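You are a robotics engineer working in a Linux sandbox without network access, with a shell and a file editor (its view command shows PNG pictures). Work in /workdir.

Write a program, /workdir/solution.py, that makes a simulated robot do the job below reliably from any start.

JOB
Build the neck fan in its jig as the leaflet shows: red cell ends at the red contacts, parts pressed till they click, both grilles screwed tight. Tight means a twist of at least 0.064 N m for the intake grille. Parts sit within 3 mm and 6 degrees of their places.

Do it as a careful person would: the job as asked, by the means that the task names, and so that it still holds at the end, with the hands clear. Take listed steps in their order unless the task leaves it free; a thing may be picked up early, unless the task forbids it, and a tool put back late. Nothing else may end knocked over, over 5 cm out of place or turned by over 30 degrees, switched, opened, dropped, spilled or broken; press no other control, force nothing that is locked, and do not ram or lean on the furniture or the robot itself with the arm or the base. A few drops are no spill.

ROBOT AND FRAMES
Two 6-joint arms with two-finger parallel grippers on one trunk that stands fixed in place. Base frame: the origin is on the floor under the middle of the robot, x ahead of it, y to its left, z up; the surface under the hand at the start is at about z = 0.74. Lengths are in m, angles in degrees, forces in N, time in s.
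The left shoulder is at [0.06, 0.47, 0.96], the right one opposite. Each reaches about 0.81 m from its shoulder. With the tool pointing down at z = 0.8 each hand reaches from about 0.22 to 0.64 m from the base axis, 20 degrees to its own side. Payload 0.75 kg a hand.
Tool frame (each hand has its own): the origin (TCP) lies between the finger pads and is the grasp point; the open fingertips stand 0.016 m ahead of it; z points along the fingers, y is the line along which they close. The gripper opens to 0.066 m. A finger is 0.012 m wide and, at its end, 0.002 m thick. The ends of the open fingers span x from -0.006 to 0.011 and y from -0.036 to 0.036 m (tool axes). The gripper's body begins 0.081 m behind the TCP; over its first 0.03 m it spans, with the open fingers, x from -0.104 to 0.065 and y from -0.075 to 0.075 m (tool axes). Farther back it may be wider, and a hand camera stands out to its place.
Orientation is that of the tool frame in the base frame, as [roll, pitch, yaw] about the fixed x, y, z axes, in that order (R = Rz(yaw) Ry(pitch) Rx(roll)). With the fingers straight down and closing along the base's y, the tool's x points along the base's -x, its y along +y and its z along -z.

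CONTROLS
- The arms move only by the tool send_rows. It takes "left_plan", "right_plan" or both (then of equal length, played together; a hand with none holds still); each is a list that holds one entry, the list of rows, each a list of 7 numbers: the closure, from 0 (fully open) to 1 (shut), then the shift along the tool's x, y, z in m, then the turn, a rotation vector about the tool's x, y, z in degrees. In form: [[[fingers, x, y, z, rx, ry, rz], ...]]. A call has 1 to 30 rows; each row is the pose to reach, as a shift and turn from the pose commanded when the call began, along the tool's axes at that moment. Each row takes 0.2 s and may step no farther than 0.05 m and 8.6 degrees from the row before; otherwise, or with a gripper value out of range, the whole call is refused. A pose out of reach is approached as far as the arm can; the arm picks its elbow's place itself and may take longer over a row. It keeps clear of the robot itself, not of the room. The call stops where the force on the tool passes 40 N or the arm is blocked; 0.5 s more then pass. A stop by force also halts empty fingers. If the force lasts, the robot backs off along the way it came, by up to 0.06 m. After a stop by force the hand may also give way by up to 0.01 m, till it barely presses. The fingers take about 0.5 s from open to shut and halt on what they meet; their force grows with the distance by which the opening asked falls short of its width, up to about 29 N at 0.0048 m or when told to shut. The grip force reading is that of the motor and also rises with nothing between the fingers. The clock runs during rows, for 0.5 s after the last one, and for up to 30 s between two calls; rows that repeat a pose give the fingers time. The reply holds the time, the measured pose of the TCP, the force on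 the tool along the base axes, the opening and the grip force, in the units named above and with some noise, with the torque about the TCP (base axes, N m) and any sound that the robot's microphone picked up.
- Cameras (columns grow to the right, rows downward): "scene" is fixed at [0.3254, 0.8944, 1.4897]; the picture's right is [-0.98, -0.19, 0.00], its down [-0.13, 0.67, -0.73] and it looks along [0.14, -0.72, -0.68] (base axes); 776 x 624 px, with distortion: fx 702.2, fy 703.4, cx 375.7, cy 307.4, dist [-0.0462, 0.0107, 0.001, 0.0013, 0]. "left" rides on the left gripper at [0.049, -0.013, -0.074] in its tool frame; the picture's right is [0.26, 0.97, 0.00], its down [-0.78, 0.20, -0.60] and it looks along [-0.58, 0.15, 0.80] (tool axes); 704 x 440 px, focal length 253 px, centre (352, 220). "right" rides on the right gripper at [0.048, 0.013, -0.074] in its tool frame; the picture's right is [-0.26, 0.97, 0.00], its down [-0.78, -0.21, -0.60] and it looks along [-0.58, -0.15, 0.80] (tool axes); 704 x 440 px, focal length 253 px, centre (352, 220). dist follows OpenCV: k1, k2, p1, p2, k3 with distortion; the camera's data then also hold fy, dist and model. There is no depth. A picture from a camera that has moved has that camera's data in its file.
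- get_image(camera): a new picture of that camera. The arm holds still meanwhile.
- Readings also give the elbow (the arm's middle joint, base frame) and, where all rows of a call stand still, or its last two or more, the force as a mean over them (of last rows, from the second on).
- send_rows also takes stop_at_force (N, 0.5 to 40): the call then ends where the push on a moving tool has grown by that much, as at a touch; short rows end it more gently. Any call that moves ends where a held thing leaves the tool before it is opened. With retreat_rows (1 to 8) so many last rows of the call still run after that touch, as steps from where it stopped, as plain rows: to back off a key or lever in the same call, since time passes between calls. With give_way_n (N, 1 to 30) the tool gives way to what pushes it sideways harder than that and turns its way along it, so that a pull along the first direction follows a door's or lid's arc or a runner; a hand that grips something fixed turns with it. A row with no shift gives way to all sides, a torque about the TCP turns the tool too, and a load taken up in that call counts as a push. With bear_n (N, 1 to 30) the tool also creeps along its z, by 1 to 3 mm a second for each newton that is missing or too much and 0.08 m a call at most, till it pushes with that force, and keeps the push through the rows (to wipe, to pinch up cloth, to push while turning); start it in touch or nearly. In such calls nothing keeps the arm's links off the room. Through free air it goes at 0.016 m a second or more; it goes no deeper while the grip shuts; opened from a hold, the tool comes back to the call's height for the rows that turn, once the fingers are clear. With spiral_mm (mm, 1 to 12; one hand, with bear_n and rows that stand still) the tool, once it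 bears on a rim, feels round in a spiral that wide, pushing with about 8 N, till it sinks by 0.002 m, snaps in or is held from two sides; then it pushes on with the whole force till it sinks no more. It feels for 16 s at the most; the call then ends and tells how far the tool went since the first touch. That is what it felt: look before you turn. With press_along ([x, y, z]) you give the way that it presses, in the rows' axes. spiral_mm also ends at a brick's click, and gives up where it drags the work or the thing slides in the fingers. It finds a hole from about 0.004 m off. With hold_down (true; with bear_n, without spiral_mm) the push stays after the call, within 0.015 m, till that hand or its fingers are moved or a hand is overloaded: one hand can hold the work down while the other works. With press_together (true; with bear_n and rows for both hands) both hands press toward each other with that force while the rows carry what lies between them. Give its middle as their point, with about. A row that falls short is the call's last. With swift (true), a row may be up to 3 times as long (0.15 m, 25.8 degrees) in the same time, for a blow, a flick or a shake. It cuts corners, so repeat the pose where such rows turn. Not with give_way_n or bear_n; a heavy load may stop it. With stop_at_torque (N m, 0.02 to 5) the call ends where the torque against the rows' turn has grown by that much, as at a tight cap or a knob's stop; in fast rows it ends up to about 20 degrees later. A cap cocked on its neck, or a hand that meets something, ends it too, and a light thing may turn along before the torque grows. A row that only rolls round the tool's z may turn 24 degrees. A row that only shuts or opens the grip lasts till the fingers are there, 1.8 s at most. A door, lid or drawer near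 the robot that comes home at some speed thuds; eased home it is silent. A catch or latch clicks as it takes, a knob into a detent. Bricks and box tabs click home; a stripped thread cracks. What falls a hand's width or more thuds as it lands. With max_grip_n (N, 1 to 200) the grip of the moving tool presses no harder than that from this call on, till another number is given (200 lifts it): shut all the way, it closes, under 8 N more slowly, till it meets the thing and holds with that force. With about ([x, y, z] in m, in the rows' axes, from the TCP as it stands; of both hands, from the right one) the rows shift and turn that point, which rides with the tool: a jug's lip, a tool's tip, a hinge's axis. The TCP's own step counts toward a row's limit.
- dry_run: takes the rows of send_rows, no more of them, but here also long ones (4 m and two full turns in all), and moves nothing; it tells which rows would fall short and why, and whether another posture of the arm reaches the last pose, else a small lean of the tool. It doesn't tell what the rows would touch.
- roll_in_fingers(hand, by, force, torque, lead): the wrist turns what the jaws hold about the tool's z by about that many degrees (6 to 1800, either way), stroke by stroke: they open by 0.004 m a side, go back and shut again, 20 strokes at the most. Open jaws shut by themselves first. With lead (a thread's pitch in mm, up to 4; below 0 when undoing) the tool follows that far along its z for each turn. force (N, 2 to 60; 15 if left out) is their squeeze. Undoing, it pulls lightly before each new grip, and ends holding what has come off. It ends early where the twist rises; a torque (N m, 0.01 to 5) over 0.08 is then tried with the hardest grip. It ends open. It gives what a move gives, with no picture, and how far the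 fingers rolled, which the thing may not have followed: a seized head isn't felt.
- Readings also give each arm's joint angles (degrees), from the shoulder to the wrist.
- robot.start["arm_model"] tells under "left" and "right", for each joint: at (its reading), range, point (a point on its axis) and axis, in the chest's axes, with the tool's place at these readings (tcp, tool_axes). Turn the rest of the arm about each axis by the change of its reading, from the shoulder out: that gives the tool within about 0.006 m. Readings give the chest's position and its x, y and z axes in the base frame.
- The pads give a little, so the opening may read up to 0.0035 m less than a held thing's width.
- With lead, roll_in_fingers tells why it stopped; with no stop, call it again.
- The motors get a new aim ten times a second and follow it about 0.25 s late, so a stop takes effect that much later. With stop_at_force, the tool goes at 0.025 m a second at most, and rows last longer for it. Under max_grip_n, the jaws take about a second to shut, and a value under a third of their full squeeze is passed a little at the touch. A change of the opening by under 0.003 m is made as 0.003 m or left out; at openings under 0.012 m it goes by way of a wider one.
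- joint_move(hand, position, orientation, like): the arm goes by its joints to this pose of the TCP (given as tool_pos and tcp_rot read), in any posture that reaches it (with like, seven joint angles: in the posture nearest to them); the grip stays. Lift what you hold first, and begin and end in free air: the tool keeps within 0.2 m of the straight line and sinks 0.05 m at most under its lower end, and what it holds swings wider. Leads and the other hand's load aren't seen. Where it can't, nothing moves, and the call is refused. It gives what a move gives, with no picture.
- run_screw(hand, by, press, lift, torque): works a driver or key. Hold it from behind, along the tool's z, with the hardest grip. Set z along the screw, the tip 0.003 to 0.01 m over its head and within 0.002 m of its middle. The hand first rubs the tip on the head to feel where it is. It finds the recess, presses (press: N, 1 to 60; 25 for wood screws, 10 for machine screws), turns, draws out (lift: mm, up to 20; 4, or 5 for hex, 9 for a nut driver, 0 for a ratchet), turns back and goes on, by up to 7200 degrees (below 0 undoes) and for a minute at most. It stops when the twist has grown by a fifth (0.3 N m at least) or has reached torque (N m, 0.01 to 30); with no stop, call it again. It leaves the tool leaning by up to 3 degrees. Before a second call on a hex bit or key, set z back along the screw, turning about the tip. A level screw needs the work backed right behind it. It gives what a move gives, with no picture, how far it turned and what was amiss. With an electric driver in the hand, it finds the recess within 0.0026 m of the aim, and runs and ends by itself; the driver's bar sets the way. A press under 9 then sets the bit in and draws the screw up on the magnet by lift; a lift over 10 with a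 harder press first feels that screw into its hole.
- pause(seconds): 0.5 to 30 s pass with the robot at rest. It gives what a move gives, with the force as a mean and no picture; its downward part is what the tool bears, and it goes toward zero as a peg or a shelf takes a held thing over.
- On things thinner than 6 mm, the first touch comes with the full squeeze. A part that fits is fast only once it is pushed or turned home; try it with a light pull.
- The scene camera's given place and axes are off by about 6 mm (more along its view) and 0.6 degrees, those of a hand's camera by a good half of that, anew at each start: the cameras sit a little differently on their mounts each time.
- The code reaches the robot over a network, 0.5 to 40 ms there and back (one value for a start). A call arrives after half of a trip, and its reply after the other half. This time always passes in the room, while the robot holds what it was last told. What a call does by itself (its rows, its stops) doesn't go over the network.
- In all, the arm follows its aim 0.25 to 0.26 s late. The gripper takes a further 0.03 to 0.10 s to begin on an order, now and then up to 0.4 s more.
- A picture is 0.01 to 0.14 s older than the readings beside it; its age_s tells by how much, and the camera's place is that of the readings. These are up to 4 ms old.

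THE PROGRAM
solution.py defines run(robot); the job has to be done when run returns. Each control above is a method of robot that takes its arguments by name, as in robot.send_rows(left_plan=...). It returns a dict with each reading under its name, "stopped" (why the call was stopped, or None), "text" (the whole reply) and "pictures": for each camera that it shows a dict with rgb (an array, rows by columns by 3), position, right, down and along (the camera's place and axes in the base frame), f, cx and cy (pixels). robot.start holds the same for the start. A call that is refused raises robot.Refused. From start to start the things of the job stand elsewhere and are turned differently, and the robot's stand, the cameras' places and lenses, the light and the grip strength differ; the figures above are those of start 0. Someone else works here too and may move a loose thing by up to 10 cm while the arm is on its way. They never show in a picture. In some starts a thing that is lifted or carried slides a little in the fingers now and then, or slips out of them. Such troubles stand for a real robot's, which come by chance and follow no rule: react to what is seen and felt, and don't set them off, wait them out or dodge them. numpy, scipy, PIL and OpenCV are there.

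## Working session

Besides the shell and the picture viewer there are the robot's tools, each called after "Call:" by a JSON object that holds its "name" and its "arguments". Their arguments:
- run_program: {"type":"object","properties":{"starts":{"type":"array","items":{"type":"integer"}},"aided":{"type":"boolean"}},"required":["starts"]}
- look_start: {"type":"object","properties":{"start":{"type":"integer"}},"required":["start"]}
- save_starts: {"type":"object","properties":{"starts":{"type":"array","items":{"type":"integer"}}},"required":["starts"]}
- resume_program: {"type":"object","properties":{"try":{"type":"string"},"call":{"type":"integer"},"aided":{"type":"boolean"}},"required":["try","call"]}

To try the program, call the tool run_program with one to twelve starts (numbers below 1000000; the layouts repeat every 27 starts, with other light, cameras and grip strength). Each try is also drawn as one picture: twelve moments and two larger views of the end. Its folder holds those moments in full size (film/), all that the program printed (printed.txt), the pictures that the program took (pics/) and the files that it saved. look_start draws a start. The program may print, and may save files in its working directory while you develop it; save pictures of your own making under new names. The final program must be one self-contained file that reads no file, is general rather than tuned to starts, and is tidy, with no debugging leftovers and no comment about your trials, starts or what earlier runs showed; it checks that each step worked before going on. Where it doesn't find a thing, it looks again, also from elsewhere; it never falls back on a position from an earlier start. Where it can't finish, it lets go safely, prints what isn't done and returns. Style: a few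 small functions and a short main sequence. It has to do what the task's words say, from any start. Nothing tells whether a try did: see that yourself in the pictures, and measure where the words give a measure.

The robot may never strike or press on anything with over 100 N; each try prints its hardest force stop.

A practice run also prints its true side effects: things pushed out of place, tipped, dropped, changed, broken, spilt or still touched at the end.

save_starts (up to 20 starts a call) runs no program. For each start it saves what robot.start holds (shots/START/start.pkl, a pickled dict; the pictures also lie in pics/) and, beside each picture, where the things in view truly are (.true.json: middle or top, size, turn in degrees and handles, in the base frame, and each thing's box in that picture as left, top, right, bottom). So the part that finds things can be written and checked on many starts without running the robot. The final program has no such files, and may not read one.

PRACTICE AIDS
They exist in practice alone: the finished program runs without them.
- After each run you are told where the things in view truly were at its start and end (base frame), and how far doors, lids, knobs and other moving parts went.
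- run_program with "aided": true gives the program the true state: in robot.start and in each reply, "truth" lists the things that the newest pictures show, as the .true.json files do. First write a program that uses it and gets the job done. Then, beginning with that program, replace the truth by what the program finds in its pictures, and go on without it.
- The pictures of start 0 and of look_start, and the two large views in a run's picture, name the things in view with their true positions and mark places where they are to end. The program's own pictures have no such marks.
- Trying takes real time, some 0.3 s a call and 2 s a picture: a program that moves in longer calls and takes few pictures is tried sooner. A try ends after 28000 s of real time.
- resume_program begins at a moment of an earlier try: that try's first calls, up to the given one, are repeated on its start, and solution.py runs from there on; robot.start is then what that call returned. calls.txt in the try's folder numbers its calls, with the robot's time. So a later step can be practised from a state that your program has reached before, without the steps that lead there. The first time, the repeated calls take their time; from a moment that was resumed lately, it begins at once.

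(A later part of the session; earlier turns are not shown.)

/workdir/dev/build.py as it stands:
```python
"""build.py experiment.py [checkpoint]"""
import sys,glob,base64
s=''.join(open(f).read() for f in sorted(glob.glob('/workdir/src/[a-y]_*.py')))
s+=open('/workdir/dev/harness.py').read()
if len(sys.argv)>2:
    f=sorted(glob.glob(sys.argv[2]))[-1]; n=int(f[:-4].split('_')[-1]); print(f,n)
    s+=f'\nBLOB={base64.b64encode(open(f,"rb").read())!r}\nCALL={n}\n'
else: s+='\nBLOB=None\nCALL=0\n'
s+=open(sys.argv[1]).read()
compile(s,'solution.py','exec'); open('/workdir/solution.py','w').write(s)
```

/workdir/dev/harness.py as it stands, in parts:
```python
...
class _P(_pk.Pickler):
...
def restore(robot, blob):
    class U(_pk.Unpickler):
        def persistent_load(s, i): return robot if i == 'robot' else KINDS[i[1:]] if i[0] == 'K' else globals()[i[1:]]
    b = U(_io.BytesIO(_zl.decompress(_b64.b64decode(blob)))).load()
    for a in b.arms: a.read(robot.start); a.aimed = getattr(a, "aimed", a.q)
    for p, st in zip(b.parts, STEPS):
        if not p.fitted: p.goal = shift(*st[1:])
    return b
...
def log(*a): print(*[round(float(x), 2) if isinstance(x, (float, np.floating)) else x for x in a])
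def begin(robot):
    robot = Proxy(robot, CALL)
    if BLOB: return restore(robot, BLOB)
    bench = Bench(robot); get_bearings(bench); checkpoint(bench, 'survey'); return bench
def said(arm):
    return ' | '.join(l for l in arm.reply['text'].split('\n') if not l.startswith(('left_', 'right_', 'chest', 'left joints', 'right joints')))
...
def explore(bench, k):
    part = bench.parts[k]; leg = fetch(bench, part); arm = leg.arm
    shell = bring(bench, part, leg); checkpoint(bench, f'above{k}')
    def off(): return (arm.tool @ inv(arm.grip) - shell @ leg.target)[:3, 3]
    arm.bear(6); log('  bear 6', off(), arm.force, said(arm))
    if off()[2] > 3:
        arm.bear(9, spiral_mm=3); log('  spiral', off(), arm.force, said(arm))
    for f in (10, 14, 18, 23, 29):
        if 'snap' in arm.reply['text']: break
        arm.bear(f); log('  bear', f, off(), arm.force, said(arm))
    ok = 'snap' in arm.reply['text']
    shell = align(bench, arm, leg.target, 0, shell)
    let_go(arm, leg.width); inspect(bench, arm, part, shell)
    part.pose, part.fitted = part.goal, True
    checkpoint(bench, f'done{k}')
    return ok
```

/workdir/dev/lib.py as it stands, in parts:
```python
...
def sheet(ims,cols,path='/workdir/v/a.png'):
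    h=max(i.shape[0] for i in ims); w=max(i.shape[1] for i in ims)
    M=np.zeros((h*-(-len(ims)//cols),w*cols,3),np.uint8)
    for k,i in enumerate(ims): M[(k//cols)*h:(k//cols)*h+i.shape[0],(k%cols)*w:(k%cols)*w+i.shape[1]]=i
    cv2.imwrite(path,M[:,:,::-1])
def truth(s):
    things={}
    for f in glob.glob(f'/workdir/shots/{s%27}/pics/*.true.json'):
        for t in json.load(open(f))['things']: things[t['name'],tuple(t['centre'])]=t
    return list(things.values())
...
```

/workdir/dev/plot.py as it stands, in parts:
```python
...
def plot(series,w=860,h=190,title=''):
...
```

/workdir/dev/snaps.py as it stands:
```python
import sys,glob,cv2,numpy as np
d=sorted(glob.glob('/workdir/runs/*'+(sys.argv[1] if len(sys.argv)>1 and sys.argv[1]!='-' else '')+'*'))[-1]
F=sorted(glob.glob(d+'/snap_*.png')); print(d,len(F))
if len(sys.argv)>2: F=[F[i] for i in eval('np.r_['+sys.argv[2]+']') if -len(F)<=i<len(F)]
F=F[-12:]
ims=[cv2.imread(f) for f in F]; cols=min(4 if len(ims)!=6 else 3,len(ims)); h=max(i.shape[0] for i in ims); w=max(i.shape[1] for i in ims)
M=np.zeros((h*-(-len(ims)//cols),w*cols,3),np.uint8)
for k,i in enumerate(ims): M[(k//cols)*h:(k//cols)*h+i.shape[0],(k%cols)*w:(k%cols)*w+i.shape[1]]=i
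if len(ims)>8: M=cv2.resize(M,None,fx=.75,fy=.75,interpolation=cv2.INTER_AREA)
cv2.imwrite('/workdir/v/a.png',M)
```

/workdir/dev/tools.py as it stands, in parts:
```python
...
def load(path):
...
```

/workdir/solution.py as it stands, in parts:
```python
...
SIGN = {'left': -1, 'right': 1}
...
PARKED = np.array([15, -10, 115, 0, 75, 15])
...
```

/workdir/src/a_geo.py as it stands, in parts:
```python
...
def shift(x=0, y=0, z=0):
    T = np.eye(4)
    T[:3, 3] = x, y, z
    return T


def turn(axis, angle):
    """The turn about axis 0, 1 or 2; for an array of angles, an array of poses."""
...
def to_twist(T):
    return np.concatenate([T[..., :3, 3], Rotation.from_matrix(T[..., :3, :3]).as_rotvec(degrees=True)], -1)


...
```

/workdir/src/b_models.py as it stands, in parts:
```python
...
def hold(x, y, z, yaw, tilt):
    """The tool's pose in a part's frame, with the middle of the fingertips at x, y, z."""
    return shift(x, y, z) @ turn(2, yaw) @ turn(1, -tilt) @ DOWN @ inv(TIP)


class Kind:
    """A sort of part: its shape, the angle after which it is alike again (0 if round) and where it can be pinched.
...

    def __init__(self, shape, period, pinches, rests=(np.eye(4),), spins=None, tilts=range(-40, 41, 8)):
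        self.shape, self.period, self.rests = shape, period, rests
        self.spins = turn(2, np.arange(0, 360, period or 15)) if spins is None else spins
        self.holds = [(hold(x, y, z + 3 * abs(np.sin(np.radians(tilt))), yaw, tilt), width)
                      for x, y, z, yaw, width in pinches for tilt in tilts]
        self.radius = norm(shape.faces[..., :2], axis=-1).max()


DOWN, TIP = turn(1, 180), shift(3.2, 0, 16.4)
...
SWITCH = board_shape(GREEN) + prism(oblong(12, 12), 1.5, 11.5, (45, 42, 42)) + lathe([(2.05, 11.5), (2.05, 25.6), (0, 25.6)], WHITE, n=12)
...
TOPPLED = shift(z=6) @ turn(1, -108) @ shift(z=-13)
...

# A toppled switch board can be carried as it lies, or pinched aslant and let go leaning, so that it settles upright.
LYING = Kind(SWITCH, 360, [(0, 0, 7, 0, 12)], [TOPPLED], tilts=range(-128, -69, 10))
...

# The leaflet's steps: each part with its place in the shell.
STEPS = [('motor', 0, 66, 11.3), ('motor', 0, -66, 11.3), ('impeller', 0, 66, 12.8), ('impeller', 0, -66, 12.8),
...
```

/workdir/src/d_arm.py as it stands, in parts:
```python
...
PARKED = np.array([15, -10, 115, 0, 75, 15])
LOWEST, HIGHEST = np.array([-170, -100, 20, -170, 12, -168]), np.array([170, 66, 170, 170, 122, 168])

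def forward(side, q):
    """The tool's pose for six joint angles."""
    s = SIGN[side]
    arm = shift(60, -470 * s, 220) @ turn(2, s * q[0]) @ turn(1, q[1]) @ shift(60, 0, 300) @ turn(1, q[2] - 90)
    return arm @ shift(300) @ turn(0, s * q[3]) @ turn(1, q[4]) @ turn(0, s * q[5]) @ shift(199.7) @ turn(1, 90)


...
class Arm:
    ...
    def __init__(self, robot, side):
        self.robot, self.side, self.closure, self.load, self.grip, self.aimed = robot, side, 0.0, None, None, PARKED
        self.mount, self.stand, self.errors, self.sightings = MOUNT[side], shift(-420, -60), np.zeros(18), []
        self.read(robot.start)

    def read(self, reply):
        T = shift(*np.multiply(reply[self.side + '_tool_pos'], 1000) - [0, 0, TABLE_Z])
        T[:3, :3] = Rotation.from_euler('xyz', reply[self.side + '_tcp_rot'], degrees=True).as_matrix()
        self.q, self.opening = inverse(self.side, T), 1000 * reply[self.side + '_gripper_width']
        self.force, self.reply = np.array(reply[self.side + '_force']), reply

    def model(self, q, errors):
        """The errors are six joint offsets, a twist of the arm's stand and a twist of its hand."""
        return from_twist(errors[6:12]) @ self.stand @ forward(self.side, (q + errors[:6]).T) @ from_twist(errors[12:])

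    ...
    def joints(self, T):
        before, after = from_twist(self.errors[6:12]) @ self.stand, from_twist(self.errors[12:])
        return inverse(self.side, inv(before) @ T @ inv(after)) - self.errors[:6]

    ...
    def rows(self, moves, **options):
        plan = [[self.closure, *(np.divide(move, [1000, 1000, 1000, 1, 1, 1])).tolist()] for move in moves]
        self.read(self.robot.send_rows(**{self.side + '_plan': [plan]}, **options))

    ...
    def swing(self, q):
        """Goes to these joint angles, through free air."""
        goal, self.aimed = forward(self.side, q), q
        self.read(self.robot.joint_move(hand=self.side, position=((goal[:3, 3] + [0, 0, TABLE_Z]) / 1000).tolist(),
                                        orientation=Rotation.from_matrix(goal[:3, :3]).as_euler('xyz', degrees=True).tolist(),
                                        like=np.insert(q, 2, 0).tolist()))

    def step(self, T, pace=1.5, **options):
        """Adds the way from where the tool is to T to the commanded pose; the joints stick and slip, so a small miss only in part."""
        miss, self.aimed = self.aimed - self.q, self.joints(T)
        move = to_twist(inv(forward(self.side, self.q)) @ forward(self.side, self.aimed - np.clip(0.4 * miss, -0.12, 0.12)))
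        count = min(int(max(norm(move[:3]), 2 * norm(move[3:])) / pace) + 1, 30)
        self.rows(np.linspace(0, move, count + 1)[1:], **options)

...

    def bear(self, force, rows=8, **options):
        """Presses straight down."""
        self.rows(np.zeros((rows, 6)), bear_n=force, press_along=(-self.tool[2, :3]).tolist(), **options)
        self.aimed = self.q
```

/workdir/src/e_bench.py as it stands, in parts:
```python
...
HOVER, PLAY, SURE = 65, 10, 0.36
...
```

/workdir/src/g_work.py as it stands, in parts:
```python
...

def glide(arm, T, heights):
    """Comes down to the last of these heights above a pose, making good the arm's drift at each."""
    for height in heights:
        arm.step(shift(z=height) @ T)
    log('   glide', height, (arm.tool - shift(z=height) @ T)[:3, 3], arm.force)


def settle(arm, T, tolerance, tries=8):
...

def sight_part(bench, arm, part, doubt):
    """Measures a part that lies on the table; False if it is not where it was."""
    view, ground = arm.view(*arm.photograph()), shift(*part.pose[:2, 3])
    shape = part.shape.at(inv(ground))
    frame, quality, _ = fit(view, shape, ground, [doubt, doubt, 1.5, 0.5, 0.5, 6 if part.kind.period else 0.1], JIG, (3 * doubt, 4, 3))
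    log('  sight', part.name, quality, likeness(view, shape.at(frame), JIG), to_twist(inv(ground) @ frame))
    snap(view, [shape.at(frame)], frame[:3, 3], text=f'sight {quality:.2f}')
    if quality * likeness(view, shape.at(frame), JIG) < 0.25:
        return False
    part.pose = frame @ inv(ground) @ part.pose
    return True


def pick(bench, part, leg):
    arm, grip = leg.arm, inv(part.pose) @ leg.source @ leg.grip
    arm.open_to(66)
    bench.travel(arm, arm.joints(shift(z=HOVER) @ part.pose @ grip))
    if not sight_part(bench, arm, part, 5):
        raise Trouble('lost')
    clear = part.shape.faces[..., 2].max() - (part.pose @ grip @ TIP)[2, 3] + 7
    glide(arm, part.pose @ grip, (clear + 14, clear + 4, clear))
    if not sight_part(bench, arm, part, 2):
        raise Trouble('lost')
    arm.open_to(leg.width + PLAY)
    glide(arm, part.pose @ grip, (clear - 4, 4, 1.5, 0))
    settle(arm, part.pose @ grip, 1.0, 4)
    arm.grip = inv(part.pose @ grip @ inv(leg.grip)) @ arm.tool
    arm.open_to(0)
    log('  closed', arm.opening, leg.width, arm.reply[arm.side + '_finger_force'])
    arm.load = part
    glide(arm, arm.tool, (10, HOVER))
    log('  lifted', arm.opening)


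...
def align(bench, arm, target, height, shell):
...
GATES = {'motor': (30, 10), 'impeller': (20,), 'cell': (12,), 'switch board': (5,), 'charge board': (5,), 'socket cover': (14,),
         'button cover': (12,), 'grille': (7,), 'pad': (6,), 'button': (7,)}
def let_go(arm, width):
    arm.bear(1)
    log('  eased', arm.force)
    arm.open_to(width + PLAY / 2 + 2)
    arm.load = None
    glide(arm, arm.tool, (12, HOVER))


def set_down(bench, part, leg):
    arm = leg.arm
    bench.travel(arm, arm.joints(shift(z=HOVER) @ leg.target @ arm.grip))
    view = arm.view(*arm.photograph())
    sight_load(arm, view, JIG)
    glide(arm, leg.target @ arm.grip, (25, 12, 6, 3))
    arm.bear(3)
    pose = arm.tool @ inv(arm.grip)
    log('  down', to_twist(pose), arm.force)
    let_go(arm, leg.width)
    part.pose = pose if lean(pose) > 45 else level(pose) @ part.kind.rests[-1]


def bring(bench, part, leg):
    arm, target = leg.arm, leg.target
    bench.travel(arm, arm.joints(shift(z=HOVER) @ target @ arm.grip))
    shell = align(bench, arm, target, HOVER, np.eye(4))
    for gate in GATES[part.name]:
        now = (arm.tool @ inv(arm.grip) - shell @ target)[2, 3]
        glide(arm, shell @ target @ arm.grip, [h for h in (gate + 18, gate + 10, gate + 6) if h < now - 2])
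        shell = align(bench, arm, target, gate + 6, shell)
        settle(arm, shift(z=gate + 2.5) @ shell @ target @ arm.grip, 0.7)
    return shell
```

```bash
cd /workdir/dev; cat > x4.py <<'E'
def jac(arm):
    T0=forward(arm.side,arm.q); J=[]
    for e in np.eye(6):
        T=forward(arm.side,arm.q+e*.01)
        J.append(np.r_[(T[:3,3]-T0[:3,3])/1000, Rotation.from_matrix(T[:3,:3]@T0[:3,:3].T).as_rotvec()]/np.radians(.01))
    return np.array(J)
def torque(arm): return jac(arm)@np.r_[arm.force,arm.reply[arm.side+'_moment']]
def go(arm,q,n=1):
    arm.rows([to_twist(inv(forward(arm.side,arm.cmd))@forward(arm.side,x)) for x in np.linspace(arm.cmd,q,n+1)[1:]]); arm.cmd=q
def run(robot):
    bench=begin(robot); D=[]
    for arm,x,y in ((bench.arms[0],68,-66),(bench.arms[0],0,66),(bench.arms[1],0,-66)):
        T=shift(x,y,90)@turn(2,10*SIGN[arm.side])@DOWN
        arm.swing(arm.joints(shift(z=60)@T)); q=arm.joints(T); arm.swing(q); arm.cmd=q
        def rec(t): D.append((t,arm.cmd.copy(),arm.q.copy(),torque(arm))); log(t,arm.cmd-q,arm.q-q,torque(arm))
        rec('s')
        for i in range(24): go(arm,arm.cmd+[0,.12,0,0,0,0]); rec('q2')
        for i in range(10): go(arm,arm.cmd+[0,-.3,0,0,0,0]); rec('q2u')
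        for i in range(10): go(arm,arm.cmd+[0,.3,0,0,0,0],3); rec('q2d')
        for d in (.2,.2,.2,-.2,-.2,-.2,-.2,.1,.1): go(arm,arm.cmd+[0,0,0,d,d,d]); rec('w')
        for d in (.1,)*6+(-.1,)*10: go(arm,arm.cmd+[d,0,0,0,0,0]); rec('q1')
        for d in (-.3,)*6+(.3,)*8: go(arm,arm.cmd+[0,0,d,0,0,0]); rec('q3')
        if y>0 or arm.side=='right': arm.swing(PARKED)
    _pk.dump(D,open('D.pkl','wb'))
E
python build.py x4.py '/workdir/runs/011_start2/ck_survey_*'
```

```text
/workdir/runs/011_start2/ck_survey_50.pkl 50
```

Call:
{"name": "resume_program", "arguments": {"try": "011_start2", "call": 50}}

```text
start 2: the program ran to its end; ended at 252 s after 257 calls; force stops 0; side effects: none; picture: runs/021_start2/film.png
truly, at the start (base frame, m): blower motor middle [0.502, -0.107, 0.745], turned 146.0 degrees; white impeller middle [0.324, -0.132, 0.749], turned 173.0 degrees; purple cell middle [0.31, 0.344, 0.754], turned -92.0 degrees; charge board middle [0.361, 0.248, 0.748], turned -135.0 degrees; socket cover middle [0.505, 0.26, 0.749], turned -90.0 degrees; intake grille middle [0.488, -0.166, 0.745], turned -92.0 degrees; blower motor middle [0.302, -0.211, 0.745], turned -140.0 degrees; white impeller middle [0.411, -0.204, 0.749], turned 155.0 degrees; purple cell middle [0.308, 0.3, 0.754], turned -92.0 degrees; switch board middle [0.252, -0.275, 0.746], turned -100.0 degrees; button cover middle [0.454, 0.423, 0.749], turned -118.0 degrees; intake grille middle [0.337, -0.318, 0.745], turned -15.0 degrees; orange button middle [0.281, -0.018, 0.745], turned 13.0 degrees; neck pad middle [0.577, -0.243, 0.747], turned -102.0 degrees; neck fan shell middle [0.454, 0.07, 0.765], turned -90.0 degrees; cell cradle middle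 [0.309, 0.323, 0.744], turned -92.0 degrees
truly, at the end (base frame, m): blower motor middle [0.502, -0.107, 0.745], turned 146.0 degrees; white impeller middle [0.324, -0.132, 0.749], turned 173.0 degrees; purple cell middle [0.31, 0.344, 0.754], turned -92.0 degrees; charge board middle [0.361, 0.248, 0.748], turned -135.0 degrees; socket cover middle [0.505, 0.26, 0.749], turned -90.0 degrees; intake grille middle [0.488, -0.166, 0.745], turned -92.0 degrees; blower motor middle [0.302, -0.211, 0.745], turned -140.0 degrees; white impeller middle [0.411, -0.204, 0.749], turned 155.0 degrees; purple cell middle [0.308, 0.3, 0.754], turned -92.0 degrees; switch board middle [0.252, -0.275, 0.746], turned -100.0 degrees; button cover middle [0.454, 0.423, 0.749], turned -118.0 degrees; intake grille middle [0.337, -0.318, 0.745], turned -15.0 degrees; neck pad middle [0.577, -0.243, 0.747], turned -102.0 degrees; cell cradle middle [0.309, 0.323, 0.744], turned -92.0 degrees; neck fan shell middle [0.453, 0.07, 0.765], turned -90.0 degrees
.33 -0.5  -0.14] [-0.05 -0.47  0.14 -0.03  0.38  0.03]
q1 [ 0.2   2.88  0.    0.   -0.    0.  ] [ 0.01  3.63  1.1   0.32 -0.58 -0.15] [ 0.48 -1.05 -1.59  0.14 -1.03  0.  ]
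q1 [ 0.1   2.88  0.    0.   -0.    0.  ] [ 0.02  3.69  0.98  0.32 -0.39 -0.16] [-0.11 -0.59 -0.45 -0.02 -0.15  0.06]
q1 [ 0.    2.88  0.    0.   -0.    0.  ] [-0.03  3.68  1.    0.32 -0.4  -0.2 ] [-0.27 -0.26 -0.35 -0.08 -0.23  0.07]
q1 [-0.1   2.88  0.    0.   -0.    0.  ] [-0.08  3.62  1.1   0.32 -0.44 -0.25] [ 0.3  -0.51 -0.79  0.09 -0.53  0.03]
q1 [-0.2   2.88  0.    0.   -0.    0.  ] [-0.11  3.5   1.36  0.02 -0.58 -0.21] [-0.04  0.14  0.53 -0.03  0.43 -0.05]
q1 [-0.3   2.88  0.    0.   -0.    0.  ] [-0.18  3.55  1.26  0.1  -0.46 -0.2 ] [ 0.14 -0.15  0.37  0.02  0.48 -0.03]
q1 [-0.4   2.88  0.    0.   -0.    0.  ] [-0.31  3.62  1.15  0.1  -0.42 -0.23] [ 0.3   0.04  0.44  0.08  0.39 -0.01]
q3 [-0.4   2.88 -0.3   0.   -0.    0.  ] [-0.34  3.6   1.    0.1  -0.1  -0.17] [-0.1   1.35  2.35 -0.05  1.65 -0.02]
q3 [-0.4   2.88 -0.6   0.   -0.    0.  ] [-0.37  3.65  0.33  0.18  0.16 -0.22] [ 0.26  1.51  2.74  0.07  2.   -0.02]
q3 [-0.4   2.88 -0.9   0.   -0.    0.  ] [-0.39  3.65  0.28  0.18  0.07 -0.13] [ 0.28  0.98  2.11  0.1   1.64 -0.01]
q3 [-0.4   2.88 -1.2   0.   -0.    0.  ] [-0.4   3.77 -0.63 -0.03  0.51 -0.19] [0.12 0.96 1.97 0.1  1.57 0.03]
q3 [-0.4   2.88 -1.5   0.   -0.    0.  ] [-0.41  3.74 -0.72  0.04  0.27 -0.2 ] [ 0.12  1.19  2.45 -0.    1.88 -0.04]
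q3 [-0.4   2.88 -1.8   0.   -0.    0.  ] [-0.41  3.74 -1.21  0.12  0.26 -0.21] [ 0.39  0.77  2.36  0.06  2.02 -0.09]
q3 [-0.4   2.88 -1.5   0.   -0.    0.  ] [-0.42  3.75 -1.22  0.12 -0.16 -0.2 ] [ 0.07 -0.45 -0.67 -0.04 -0.43 -0.07]
q3 [-0.4   2.88 -1.2   0.   -0.    0.  ] [-0.42  3.78 -1.23  0.12  0.24 -0.22] [ 0.21 -0.48  0.33  0.05  0.56  0.02]
q3 [-0.4   2.88 -0.9   0.   -0.    0.  ] [-0.39  3.75 -0.44  0.04 -0.3  -0.16] [-0.04 -0.96 -1.32 -0.   -0.83  0.03]
q3 [-0.4   2.88 -0.6   0.   -0.    0.  ] [-0.42  3.8   0.05  0.11 -0.49 -0.21] [ 0.19 -0.28 -0.67  0.03 -0.53  0.03]
q3 [-0.4   2.88 -0.3   0.   -0.    0.  ] [-0.43  3.81  0.05  0.11  0.07 -0.15] [0.08 0.23 1.02 0.02 0.9  0.01]
q3 [-0.4   2.88  0.    0.   -0.    0.  ] [-0.42  3.75  0.32  0.1  -0.28 -0.23] [-0.38 -1.41 -1.6  -0.11 -0.86  0.06]
q3 [-0.4   2.88  0.3   0.   -0.    0.  ] [-0.43  3.72  0.47  0.11  0.16 -0.17] [ 0.13 -0.01  0.72  0.06  0.73  0.  ]
q3 [-0.4   2.88  0.6   0.   -0.    0.  ] [-0.44  3.7   1.31  0.1  -0.52 -0.17] [ 0.39 -0.88 -1.49  0.09 -1.02  0.01]
```

```bash
cd /workdir/dev; cat plot.py | head -30; python -c "import matplotlib; print(matplotlib.__version__)"
```

```text
import numpy as np, cv2
def plot(series,w=860,h=190,title=''):
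    img=np.full((h,w,3),255,np.uint8); lo=min(np.min(s) for s in series); hi=max(np.max(s) for s in series); pad=.08*(hi-lo); lo-=pad; hi+=pad
    st=10**np.floor(np.log10((hi-lo)/2)); st*= 5 if (hi-lo)/st>14 else 2 if (hi-lo)/st>7 else 1
    for g in np.arange(np.ceil(lo/st)*st,hi,st):
        y=int(h-(g-lo)/(hi-lo)*h); cv2.line(img,(0,y),(w,y),(215,215,215)); cv2.putText(img,f'{g:.2f}',(0,y),0,.35,(0,0,0))
    for s,c in zip(series,[(255,0,0),(0,0,255),(0,150,0),(200,0,200)]):
        P=np.int32(np.c_[30+np.arange(len(s))*(w-40)/len(s),h-(np.array(s)-lo)/(hi-lo)*h]); cv2.polylines(img,[P],False,c)
        for p in P: cv2.circle(img,tuple(p),2,c,-1)
    cv2.putText(img,title,(w-150,12),0,.45,(0,0,0)); cv2.rectangle(img,(0,0),(w-1,h-1),(0,0,0)); return imgTraceback (most recent call last):
  File "<string>", line 1, in <module>
    import matplotlib; print(matplotlib.__version__)
    ^^^^^^^^^^^^^^^^^
ModuleNotFoundError: No module named 'matplotlib'
```

```bash
cd /workdir/dev; cat > q3.py <<'E'
from lib import *
from plot import plot
D=pickle.load(open('/workdir/runs/021_start2/D.pkl','rb')); n=len(D)//3; ims=[]
for j in (0,1,2,3,4):
  for k in range(3):
    d=D[k*n:(k+1)*n]; c=np.array([x[1] for x in d]); q=np.array([x[2] for x in d]); t=np.array([x[3] for x in d])
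    ims.append(plot([c[:,j]-c[0,j],q[:,j]-c[0,j]],520,200,f'q{j+1}'))
    print(j+1,k,np.polyfit((c-q)[:,j],t[:,j],1),np.corrcoef((c-q)[:,j],t[:,j])[0,1].round(2),t[:,j].std().round(2))
sheet(ims,3)
E
python q3.py
```

```text
1 0 [-0.41  0.03] -0.31 0.29
1 1 [-0.4   0.03] -0.29 0.23
1 2 [-0.72  0.01] -0.3 0.31
2 0 [-0.05  0.31] -0.08 0.76
2 1 [-0.8  -0.86] -0.77 0.48
2 2 [-0.61 -0.46] -0.39 0.81
3 0 [0.04 0.57] 0.08 0.99
3 1 [-2.08 -0.18] -0.47 0.73
3 2 [-0.55 -0.15] -0.16 1.22
4 0 [-0.02  0.01] -0.02 0.1
4 1 [0.12 0.05] 0.12 0.1
4 2 [-0.12 -0.03] -0.15 0.11
5 0 [-0.19  1.25] -0.24 1.01
5 1 [-0.51  0.19] -0.23 0.44
5 2 [-1.23  0.62] -0.4 0.92
```

View /workdir/v/a.png

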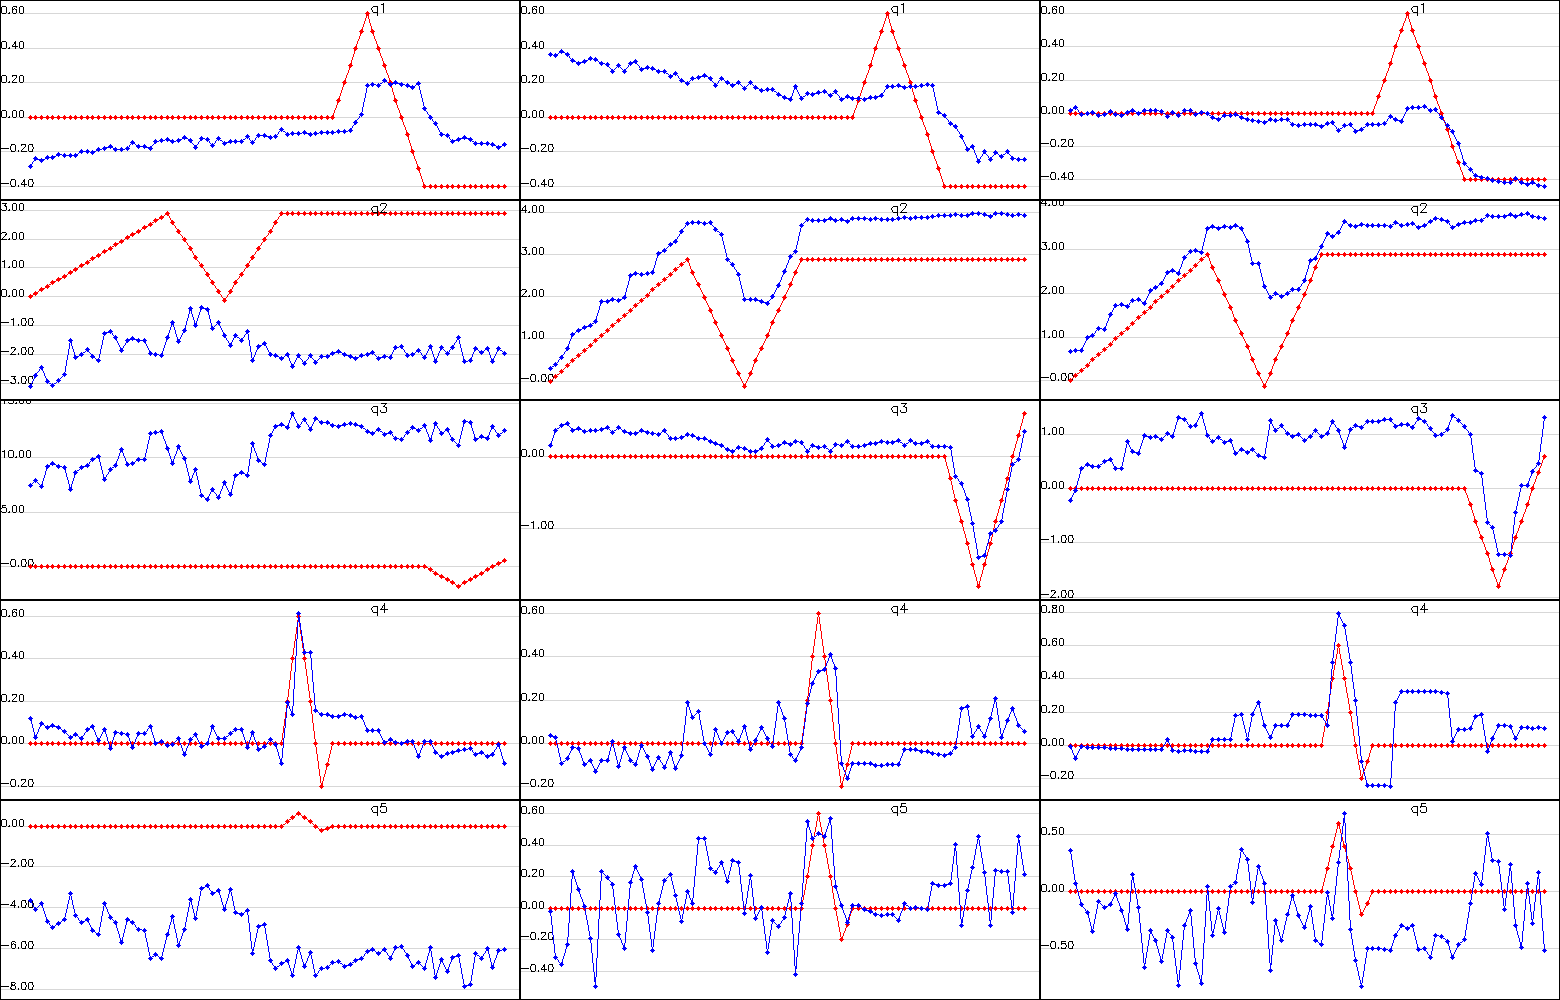

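```bash
cd /workdir; python - <<'E'
import re
p='src/d_arm.py'; s=open(p).read()
a=s.index('    def step(self'); b=s.index('    def bear(self')
s=s[:a]+'''    def change(self, angles, count=2):
        """Adds these joint angles to the commanded ones."""
        move = to_twist(inv(forward(self.side, self.q)) @ forward(self.side, self.q + angles))
        self.rows(np.linspace(0, move, count + 1)[1:])

    def step(self, T):
        """Makes good the way from where the tool is to T."""
        self.change(self.joints(T) - self.q, min(int(norm((T - self.tool)[:3, 3]) / 4 + norm(self.joints(T) - self.q)) + 2, 30))

    def creep(self, T, drop):
        """Sinks a little and steers the fingertips over T. The big joints stick, so only the wrist steers."""
        steering = np.eye(6)[[1, 3, 4, 5]]
        poses = np.r_[self.model(self.q + steering, self.errors), [T]] @ TIP
        here = self.tool @ TIP
        *effects, miss = np.c_[poses[:, :3, 3] - here[:3, 3], to_twist(poses @ inv(here))[:, 5]]
        self.change(np.linalg.solve(np.transpose(effects), [*0.7 * miss[:2], -drop, 0.5 * miss[3]]) @ steering)

    def miss(self, T):
        """Where the fingertips are, counted from where they would be at T."""
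        return ((self.tool - T) @ TIP)[:3, 3]

'''+s[b:]
s=s.replace("        self.aimed = self.q\n","").replace("goal, self.aimed = forward(self.side, q), q","goal = forward(self.side, q)").replace(", self.grip, self.aimed = robot, side, 0.0, None, None, PARKED",", self.grip = robot, side, 0.0, None, None").replace("-170, 12, -168","-170, 22, -168")
open(p,'w').write(s)
p='src/g_work.py'; s=open(p).read()
a=s.index('def glide('); b=s.index('def sight_part(')
s=s[:a]+'''def lower(arm, T, height=0, tolerance=1.0):
    """Comes down to this height above a pose, or till it touches. It never rises, as the shoulder has wide play."""
    for above in (28, 16, 10):
        if arm.miss(T)[2] > height + above + 4:
            arm.step(shift(z=height + above) @ T)
    trace = []
    for _ in range(30):
        *aside, above = arm.miss(shift(z=height) @ T)
        trace.append(f'{norm(aside):.1f}/{above:.1f}/{arm.force[2]:.0f}')
        if arm.force[2] > 6 or (above < 0.8 and norm(aside) < tolerance):
            break
        arm.creep(T, np.clip(0.7 * above, 0, 3) if norm(aside) < tolerance + 0.35 * above else 0)
    log('   lower', height, *trace)


def rise(arm, height=HOVER):
    start = arm.tool
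    for above in (6, 14, height):
        arm.step(shift(z=above) @ start)
        log('   rise', arm.miss(start))


'''+s[b:]
s=s.replace("glide(arm, part.pose @ grip, (clear + 14, clear + 4, clear))","lower(arm, part.pose @ grip, clear, 3)")
s=s.replace("""    glide(arm, part.pose @ grip, (clear - 4, 4, 1.5, 0))
    settle(arm, part.pose @ grip, 1.0, 4)
""","""    lower(arm, part.pose @ grip, 0.5)
""")
s=s.replace("glide(arm, arm.tool, (10, HOVER))","rise(arm)").replace("glide(arm, arm.tool, (12, HOVER))","rise(arm)")
s=s.replace("    glide(arm, leg.target @ arm.grip, (25, 12, 6, 3))\n    arm.bear(3)\n","    lower(arm, leg.target @ arm.grip, -6, 3)\n")
a=s.index("    for gate in GATES[part.name]:")
s=s[:a]+'''    for gate in GATES[part.name]:
        lower(arm, shell @ target @ arm.grip, gate + 7, 3)
        shell = align(bench, arm, target, gate + 7, shell)
        lower(arm, shell @ target @ arm.grip, gate + 1.5, 0.7)
    return shell
'''
open(p,'w').write(s)
p='dev/harness.py'; s=open(p).read()
s=s.replace("    arm.bear(6); log('  bear 6', off(), arm.force, said(arm))","    lower(arm, shell @ leg.target @ arm.grip, -3, 3); log('  touch', off(), arm.force, said(arm))").replace("; a.aimed = getattr(a, \"aimed\", a.q)","")
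s=s.replace("if off()[2] > 3:","if off()[2] > 2.5:")
open(p,'w').write(s)
E
cd dev;  cat > x2.py <<'E'
def run(robot):
    bench=begin(robot)
    for k in range(5,8):
        if not explore(bench,k): break
E
python build.py x2.py '/workdir/runs/019_start2/ck_done4_*'
```

```text
/workdir/runs/019_start2/ck_done4_311.pkl 311
```

Call:
{"name": "resume_program", "arguments": {"try": "019_start2", "call": 311}}

```text
start 2: the program crashed; ended at 655 s after 89 calls; force stops 0; side effects: none; picture: runs/022_start2/film.png
truly, at the start (base frame, m): blower motor middle [0.502, -0.107, 0.745], turned 146.0 degrees; white impeller middle [0.324, -0.132, 0.749], turned 173.0 degrees; purple cell middle [0.31, 0.344, 0.754], turned -92.0 degrees; charge board middle [0.361, 0.248, 0.748], turned -135.0 degrees; socket cover middle [0.505, 0.26, 0.749], turned -90.0 degrees; intake grille middle [0.488, -0.166, 0.745], turned -92.0 degrees; blower motor middle [0.302, -0.211, 0.745], turned -140.0 degrees; white impeller middle [0.411, -0.204, 0.749], turned 155.0 degrees; purple cell middle [0.308, 0.3, 0.754], turned -92.0 degrees; switch board middle [0.252, -0.275, 0.746], turned -100.0 degrees; button cover middle [0.454, 0.423, 0.749], turned -118.0 degrees; intake grille middle [0.337, -0.318, 0.745], turned -15.0 degrees; orange button middle [0.281, -0.018, 0.745], turned 13.0 degrees; neck pad middle [0.577, -0.243, 0.747], turned -102.0 degrees; neck fan shell middle [0.454, 0.07, 0.765], turned -90.0 degrees; cell cradle middle [0.309, 0.323, 0.744], turned -92.0 degrees
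truly, at the end (base frame, m): white impeller middle [0.371, 0.135, 0.762], turned 134.0 degrees; purple cell middle [0.439, 0.135, 0.761], turned -90.0 degrees; charge board middle [0.361, 0.248, 0.748], turned -135.0 degrees; socket cover middle [0.505, 0.26, 0.749], turned -90.0 degrees; intake grille middle [0.488, -0.166, 0.745], turned -92.0 degrees; white impeller middle [0.37, 0.003, 0.762], turned 109.0 degrees; purple cell middle [0.438, 0.003, 0.761], turned -90.0 degrees; switch board middle [0.252, -0.273, 0.746], turned -99.0 degrees; button cover middle [0.454, 0.423, 0.749], turned -118.0 degrees; intake grille middle [0.337, -0.318, 0.745], turned -15.0 degrees; orange button middle [0.281, -0.018, 0.745], turned 13.0 degrees; neck pad middle [0.577, -0.243, 0.747], turned -102.0 degrees; neck fan shell middle [0.454, 0.069, 0.765], turned -90.0 degrees; cell cradle middle [0.309, 0.322, 0.744], turned -92.0 degrees; leaflet middle [0.75, 0.095, 0.873], turned -83.0 degrees
0.07]
  offset [ 0.67  0.5  12.67  0.34 -2.2   0.44]
   lower 13.5 1.0/-0.9/1 1.6/-0.9/2 1.2/-1.1/1 0.5/-2.3/0
CHECKPOINT above5 350
   lower -3 3.2/14.9/2 1.8/13.3/1 1.4/10.9/1 0.6/9.3/3 0.5/7.6/6 0.6/7.4/9
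  touch [ 0.15 -0.67  4.45] [-4.2  5.   8.6] t: 577.3
  spiral [ 0.04 -0.89 -0.42] [-1.8  1.8  0.1] t: 581.1 | the left tool went since the first touch: [-0.0001, -0.0001, -0.0051] | heard: snap | stopped in row 8 (left hand): it sank and bears again, or is held from two sides; the commanded pose is now the measured one
  load 0.59 0.78 [ 0.   -0.08  0.04 -0.07 -0.2   0.13]
  shell 0.63 [-0.58 -0.7   0.62 -0.13  0.24  0.13] [0.1  0.07 0.15 0.09 0.09 0.07]
  offset [ 0.6  -0.7  -0.42  0.62 -0.57  0.09]
  eased [-7.3  8.4  4.7]
   rise [-1.48  1.69 -0.44]
   rise [-1.32  1.98  6.15]
   rise [-2.41  2.04 59.4 ]
  shell 0.71 [-0.08 -0.5   0.81 -0.12  0.25 -0.06] [0.1  0.08 0.17 0.13 0.11 0.06]
  INSPECT 0.54 [ 67.89 -66.49  21.04   0.38   0.75  -0.01]
CHECKPOINT done5 365
== switch board right False 0.05 0.0 [  37.36 -200.     10.02]
  sight switch board 0.52 0.91 [ 0.76  0.16 -5.19 -0.1  -0.7   1.19]
   lower 19.21 1.4/9.4/2 2.2/6.6/1 0.8/4.2/2 0.7/1.1/2 1.2/0.4/1
  sight switch board 0.57 0.81 [ 0.5  -0.07  1.27  0.09 -0.06 -0.11]
   lower 0.5 2.6/13.3/9
  closed 0.0 12 25.1
   rise [-0.22  0.21  0.1 ]
   rise [-5.57 -0.16  9.59]
   rise [-2.69 -0.45 64.58]
  lifted 0.0
  load 0.0 0.02 [-0.  0. -0. -0. -0. -0.]
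   lower -6 1.7/8.2/1 0.7/4.8/2 0.3/1.6/1 0.8/1.0/0 0.5/0.4/2
  down [  37.38 -200.45    4.49    0.17 -108.27    0.33] [-1.3 -1.5  1.7]
  eased [-0.3  1.2  0.9]
   rise [-2.03 -2.76 -0.04]
   rise [-2.81 -1.63  7.88]
   rise [-1.92 -2.95 62.12]
== switch board right False 0.31 0.0 [  37.36 -200.     10.02]
  sight switch board 0.0 0.04 [0. 0. 0. 0. 0. 0.]
Traceback (most recent call last):
  File "solution.py", line 1061, in run
    if not explore(bench,k): break
           ~~~~~~~^^^^^^^^^
  File "solution.py", line 1040, in explore
    part = bench.parts[k]; leg = fetch(bench, part); arm = leg.arm
                                 ~~~~~^^^^^^^^^^^^^
  File "solution.py", line 1036, in fetch
    pick(bench, part, leg)
    ~~~~^^^^^^^^^^^^^^^^^^
  File "solution.py", line 904, in pick
    raise Trouble('lost')
<run_path>.Trouble: lost
```

```bash
cd /workdir; cat > dev/last.sh <<'E'
#!/bin/bash
cat $(ls -d /workdir/runs/* | tail -1)/printed.txt | cut -c1-${1:-260}
E
chmod +x dev/last.sh; dev/last.sh; cd dev; python snaps.py
```

```text
== cell left True 0.07 12.0 [ 67.9 -66.   20.7]
  sight cell 0.79 0.85 [-0.96 -0.02  0.08 -0.03  0.05  0.2 ]
   lower 20.17 1.5/10.4/2 0.8/6.9/1 2.0/2.8/2 1.2/1.6/2 0.8/0.5/2
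  sight cell 0.74 0.75 [-0.32  0.03  0.77 -0.02  0.24 -0.09]
   lower 0.5 2.4/11.3/1 0.4/8.2/1 0.6/5.1/2 0.6/2.1/2 1.7/-0.2/2 1.0/-0.5/1
  closed 16.8 18.2 32.2
   rise [-3.16  1.86  1.7 ]
   rise [-2.05  2.07 13.25]
   rise [-0.8   0.79 63.89]
  lifted 16.8
  load 0.65 0.74 [-0.1  -0.83 -0.09 -0.31  1.33 -0.25]
  shell 0.72 [ 0.17 -0.72  0.41 -0.15  0.02  0.36] [0.08 0.06 0.15 0.12 0.11 0.05]
  offset [-1.98  6.42 51.87  1.92  2.23 -0.37]
   lower 19 0.7/13.1/0 0.8/11.9/0 1.3/7.9/1 1.1/7.6/0 2.4/6.0/0 0.8/2.7/1 0.9/2.5/1 3.4/-4.7/1 0.8/-5.3/1
  load 0.63 0.79 [-0.78  0.08  1.18  0.1  -1.8   0.28]
  shell 0.67 [-0.24 -0.66  0.65 -0.1   0.22  0.35] [0.1  0.07 0.14 0.09 0.1  0.07]
  offset [ 0.67  0.5  12.67  0.34 -2.2   0.44]
   lower 13.5 1.0/-0.9/1 1.6/-0.9/2 1.2/-1.1/1 0.5/-2.3/0
CHECKPOINT above5 350
   lower -3 3.2/14.9/2 1.8/13.3/1 1.4/10.9/1 0.6/9.3/3 0.5/7.6/6 0.6/7.4/9
  touch [ 0.15 -0.67  4.45] [-4.2  5.   8.6] t: 577.3
  spiral [ 0.04 -0.89 -0.42] [-1.8  1.8  0.1] t: 581.1 | the left tool went since the first touch: [-0.0001, -0.0001, -0.0051] | heard: snap | stopped in row 8 (left hand): it sank and bears again, or is held from two sides; the commanded pose is now the measu
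  load 0.59 0.78 [ 0.   -0.08  0.04 -0.07 -0.2   0.13]
  shell 0.63 [-0.58 -0.7   0.62 -0.13  0.24  0.13] [0.1  0.07 0.15 0.09 0.09 0.07]
  offset [ 0.6  -0.7  -0.42  0.62 -0.57  0.09]
  eased [-7.3  8.4  4.7]
   rise [-1.48  1.69 -0.44]
   rise [-1.32  1.98  6.15]
   rise [-2.41  2.04 59.4 ]
  shell 0.71 [-0.08 -0.5   0.81 -0.12  0.25 -0.06] [0.1  0.08 0.17 0.13 0.11 0.06]
  INSPECT 0.54 [ 67.89 -66.49  21.04   0.38   0.75  -0.01]
CHECKPOINT done5 365
== switch board right False 0.05 0.0 [  37.36 -200.     10.02]
  sight switch board 0.52 0.91 [ 0.76  0.16 -5.19 -0.1  -0.7   1.19]
   lower 19.21 1.4/9.4/2 2.2/6.6/1 0.8/4.2/2 0.7/1.1/2 1.2/0.4/1
  sight switch board 0.57 0.81 [ 0.5  -0.07  1.27  0.09 -0.06 -0.11]
   lower 0.5 2.6/13.3/9
  closed 0.0 12 25.1
   rise [-0.22  0.21  0.1 ]
   rise [-5.57 -0.16  9.59]
   rise [-2.69 -0.45 64.58]
  lifted 0.0
  load 0.0 0.02 [-0.  0. -0. -0. -0. -0.]
   lower -6 1.7/8.2/1 0.7/4.8/2 0.3/1.6/1 0.8/1.0/0 0.5/0.4/2
  down [  37.38 -200.45    4.49    0.17 -108.27    0.33] [-1.3 -1.5  1.7]
  eased [-0.3  1.2  0.9]
   rise [-2.03 -2.76 -0.04]
   rise [-2.81 -1.63  7.88]
   rise [-1.92 -2.95 62.12]
== switch board right False 0.31 0.0 [  37.36 -200.     10.02]
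  sight switch board 0.0 0.04 [0. 0. 0. 0. 0. 0.]
Traceback (most recent call last):
  File "solution.py", line 1061, in run
    if not explore(bench,k): break
           ~~~~~~~^^^^^^^^^
  File "solution.py", line 1040, in explore
    part = bench.parts[k]; leg = fetch(bench, part); arm = leg.arm
                                 ~~~~~^^^^^^^^^^^^^
  File "solution.py", line 1036, in fetch
    pick(bench, part, leg)
    ~~~~^^^^^^^^^^^^^^^^^^
  File "solution.py", line 904, in pick
    raise Trouble('lost')
<run_path>.Trouble: lost
/workdir/runs/022_start2 9
```

```bash
cd /workdir/dev; python snaps.py - 5,6; cat ../tab.py | head -40; grep -h -o '"name": "switch board"[^}]*}' ../shots/2/pics/*.true.json | head -2; python - <<'E'
from lib import *
for s in range(27):
    T=truth(s); sh=[t for t in T if 'shell' in t['name']][0]; o=np.array(sh['centre'])*1000-[83.5,0,0]
    for t in T:
        if t['name']=='switch board': print(s,o[:2],np.array(t['centre'])*1000,{k:v for k,v in t.items() if k not in('name','centre','box')})
E
```

```text
/workdir/runs/022_start2 9
import json,glob,pickle,collections
import numpy as np
D=collections.defaultdict(list)
for s in range(30):
    seen={}
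    for c in ('scene','left','right'):
        for t in json.load(open(f'shots/{s}/pics/000_{c}.true.json'))['things']:
            seen[(t['name'],tuple(t['centre']))]=t
    st=pickle.load(open(f'shots/{s}/start.pkl','rb'))
    print(s,len(seen),st['left_tool_pos'],st['right_tool_pos'],st['chest position'],np.round(st['pictures']['scene']['position'],2),st['arm_model']['left']['point'][1], list(st['pictures']))
    for t in seen.values(): D[t['name']].append((s,t))
for n,L in D.items():
    print(n,L[0][1]['size'], set(k for _,t in L for k in t))
    print('  ',' | '.join(f"{s}:{t['centre'][0]:.2f},{t['centre'][1]:.2f},{t['centre'][2]:.3f},{t['yaw']:.0f},{t['tilt']}" for s,t in L))
"name": "switch board", "centre": [0.252, -0.275, 0.746], "size": [0.023, 0.019, 0.026], "yaw": -100.0, "tilt": 108, "foot_top_z": [0.733, 0.759]}
"name": "switch board", "centre": [0.252, -0.275, 0.746], "size": [0.023, 0.019, 0.026], "yaw": -100.0, "tilt": 108, "foot_top_z": [0.733, 0.759], "box": [247, 52, 269, 76]}
0 [419.5 170. ] [361. 133. 749.] {'size': [0.023, 0.019, 0.026], 'yaw': 45.0, 'tilt': 90, 'foot_top_z': [0.74, 0.759]}
1 [419.5  20. ] [434. 158. 746.] {'size': [0.023, 0.019, 0.026], 'yaw': 83.0, 'tilt': 108, 'foot_top_z': [0.733, 0.759]}
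2 [370.5  70. ] [ 252. -275.  746.] {'size': [0.023, 0.019, 0.026], 'yaw': -100.0, 'tilt': 108, 'foot_top_z': [0.733, 0.759]}
3 [469.5  20. ] [372.  75. 746.] {'size': [0.023, 0.019, 0.026], 'yaw': 128.0, 'tilt': 108, 'foot_top_z': [0.733, 0.759]}
4 [419.5  20. ] [270. -97. 746.] {'size': [0.023, 0.019, 0.026], 'yaw': -160.0, 'tilt': 108, 'foot_top_z': [0.733, 0.759]}
5 [420.5 170. ] [347. 541. 746.] {'size': [0.023, 0.019, 0.026], 'yaw': 169.0, 'tilt': 108, 'foot_top_z': [0.733, 0.759]}
6 [420.5 120. ] [342.  -7. 746.] {'size': [0.023, 0.019, 0.026], 'yaw': -148.0, 'tilt': 108, 'foot_top_z': [0.733, 0.759]}
7 [369.5 170. ] [249. 218. 746.] {'size': [0.023, 0.019, 0.026], 'yaw': 84.0, 'tilt': 108, 'foot_top_z': [0.733, 0.759]}
8 [319.5 120. ] [258. 438. 746.] {'size': [0.023, 0.019, 0.026], 'yaw': 35.0, 'tilt': 108, 'foot_top_z': [0.733, 0.759]}
9 [470.5  70. ] [ 367. -103.  746.] {'size': [0.023, 0.019, 0.026], 'yaw': -90.0, 'tilt': 108, 'foot_top_z': [0.733, 0.759]}
10 [470.5  70. ] [352. -87. 746.] {'size': [0.023, 0.019, 0.026], 'yaw': 33.0, 'tilt': 108, 'foot_top_z': [0.733, 0.759]}
11 [519.5  70. ] [ 558. -192.  746.] {'size': [0.023, 0.019, 0.026], 'yaw': -79.0, 'tilt': 108, 'foot_top_z': [0.733, 0.759]}
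12 [419.5  20. ] [ 451. -166.  746.] {'size': [0.023, 0.019, 0.026], 'yaw': 43.0, 'tilt': 108, 'foot_top_z': [0.733, 0.759]}
13 [370.5 120. ] [256.  59. 746.] {'size': [0.023, 0.019, 0.026], 'yaw': 155.0, 'tilt': 108, 'foot_top_z': [0.733, 0.759]}
14 [469.5  70. ] [380. 169. 746.] {'size': [0.023, 0.019, 0.026], 'yaw': 115.0, 'tilt': 108, 'foot_top_z': [0.733, 0.759]}
15 [419.5  20. ] [309. 289. 746.] {'size': [0.023, 0.019, 0.026], 'yaw': 47.0, 'tilt': 108, 'foot_top_z': [0.733, 0.759]}
16 [370.5  70. ] [ 257. -233.  746.] {'size': [0.023, 0.019, 0.026], 'yaw': -15.0, 'tilt': 108, 'foot_top_z': [0.733, 0.759]}
17 [370.5  70. ] [ 380. -141.  746.] {'size': [0.023, 0.019, 0.026], 'yaw': 106.0, 'tilt': 108, 'foot_top_z': [0.733, 0.759]}
18 [369.5  70. ] [311.   8. 746.] {'size': [0.023, 0.019, 0.026], 'yaw': 139.0, 'tilt': 108, 'foot_top_z': [0.733, 0.759]}
19 [369.5  20. ] [243. 205. 746.] {'size': [0.023, 0.019, 0.026], 'yaw': 140.0, 'tilt': 108, 'foot_top_z': [0.733, 0.759]}
20 [419.5  20. ] [505. 258. 746.] {'size': [0.023, 0.019, 0.026], 'yaw': 65.0, 'tilt': 108, 'foot_top_z': [0.733, 0.759]}
21 [469.5  70. ] [316. 161. 746.] {'size': [0.023, 0.019, 0.026], 'yaw': -75.0, 'tilt': 108, 'foot_top_z': [0.733, 0.759]}
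22 [519.5 120. ] [ 426. -108.  746.] {'size': [0.023, 0.019, 0.026], 'yaw': 12.0, 'tilt': 108, 'foot_top_z': [0.733, 0.759]}
23 [420.5 170. ] [547.  19. 746.] {'size': [0.023, 0.019, 0.026], 'yaw': -70.0, 'tilt': 108, 'foot_top_z': [0.733, 0.759]}
24 [419.5 120. ] [288. 339. 746.] {'size': [0.023, 0.019, 0.026], 'yaw': 43.0, 'tilt': 108, 'foot_top_z': [0.733, 0.759]}
25 [419.5 -80. ] [410. 185. 746.] {'size': [0.023, 0.019, 0.026], 'yaw': -88.0, 'tilt': 108, 'foot_top_z': [0.733, 0.759]}
26 [420.5  70. ] [357.   0. 746.] {'size': [0.023, 0.019, 0.026], 'yaw': 124.0, 'tilt': 108, 'foot_top_z': [0.733, 0.759]}
```

View /workdir/v/a.png

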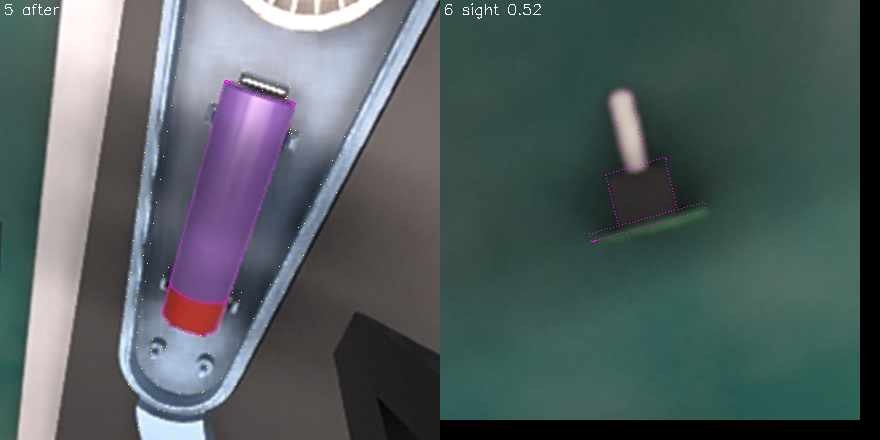

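```bash
cd /workdir; python - <<'E'
p='src/b_models.py'; s=open(p).read()
a=s.index("# A toppled switch board can"); b=s.index("# The leaflet's steps")
s=s[:a]+'''# A toppled switch board is pinched by its plate. It is carried as it lies, or let go leaning, so that it settles upright.
LYING, RIGHTING = (Kind(SWITCH, 360, [(11.5, 0, 6.5, yaw, 23) for yaw in (0, 180)], [rest], tilts=range(-48, 49, 8), frame=TOPPLED)
                   for rest in (TOPPLED, shift(z=5.5) @ turn(1, -30)))

'''+s[b:]
s=s.replace("tilts=range(-40, 41, 8)):","tilts=range(-40, 41, 8), frame=np.eye(4)):").replace("[(hold(x, y, z + 3","[(inv(frame) @ hold(x, y, z + 3")
open(p,'w').write(s)
E
cd dev;  cat > x2.py <<'E'
def run(robot):
    bench=begin(robot)
    for k in range(6,8):
        if not explore(bench,k): break
E
python build.py x2.py '/workdir/runs/022_start2/ck_done5_*'
```

```text
/workdir/runs/022_start2/ck_done5_365.pkl 365
```

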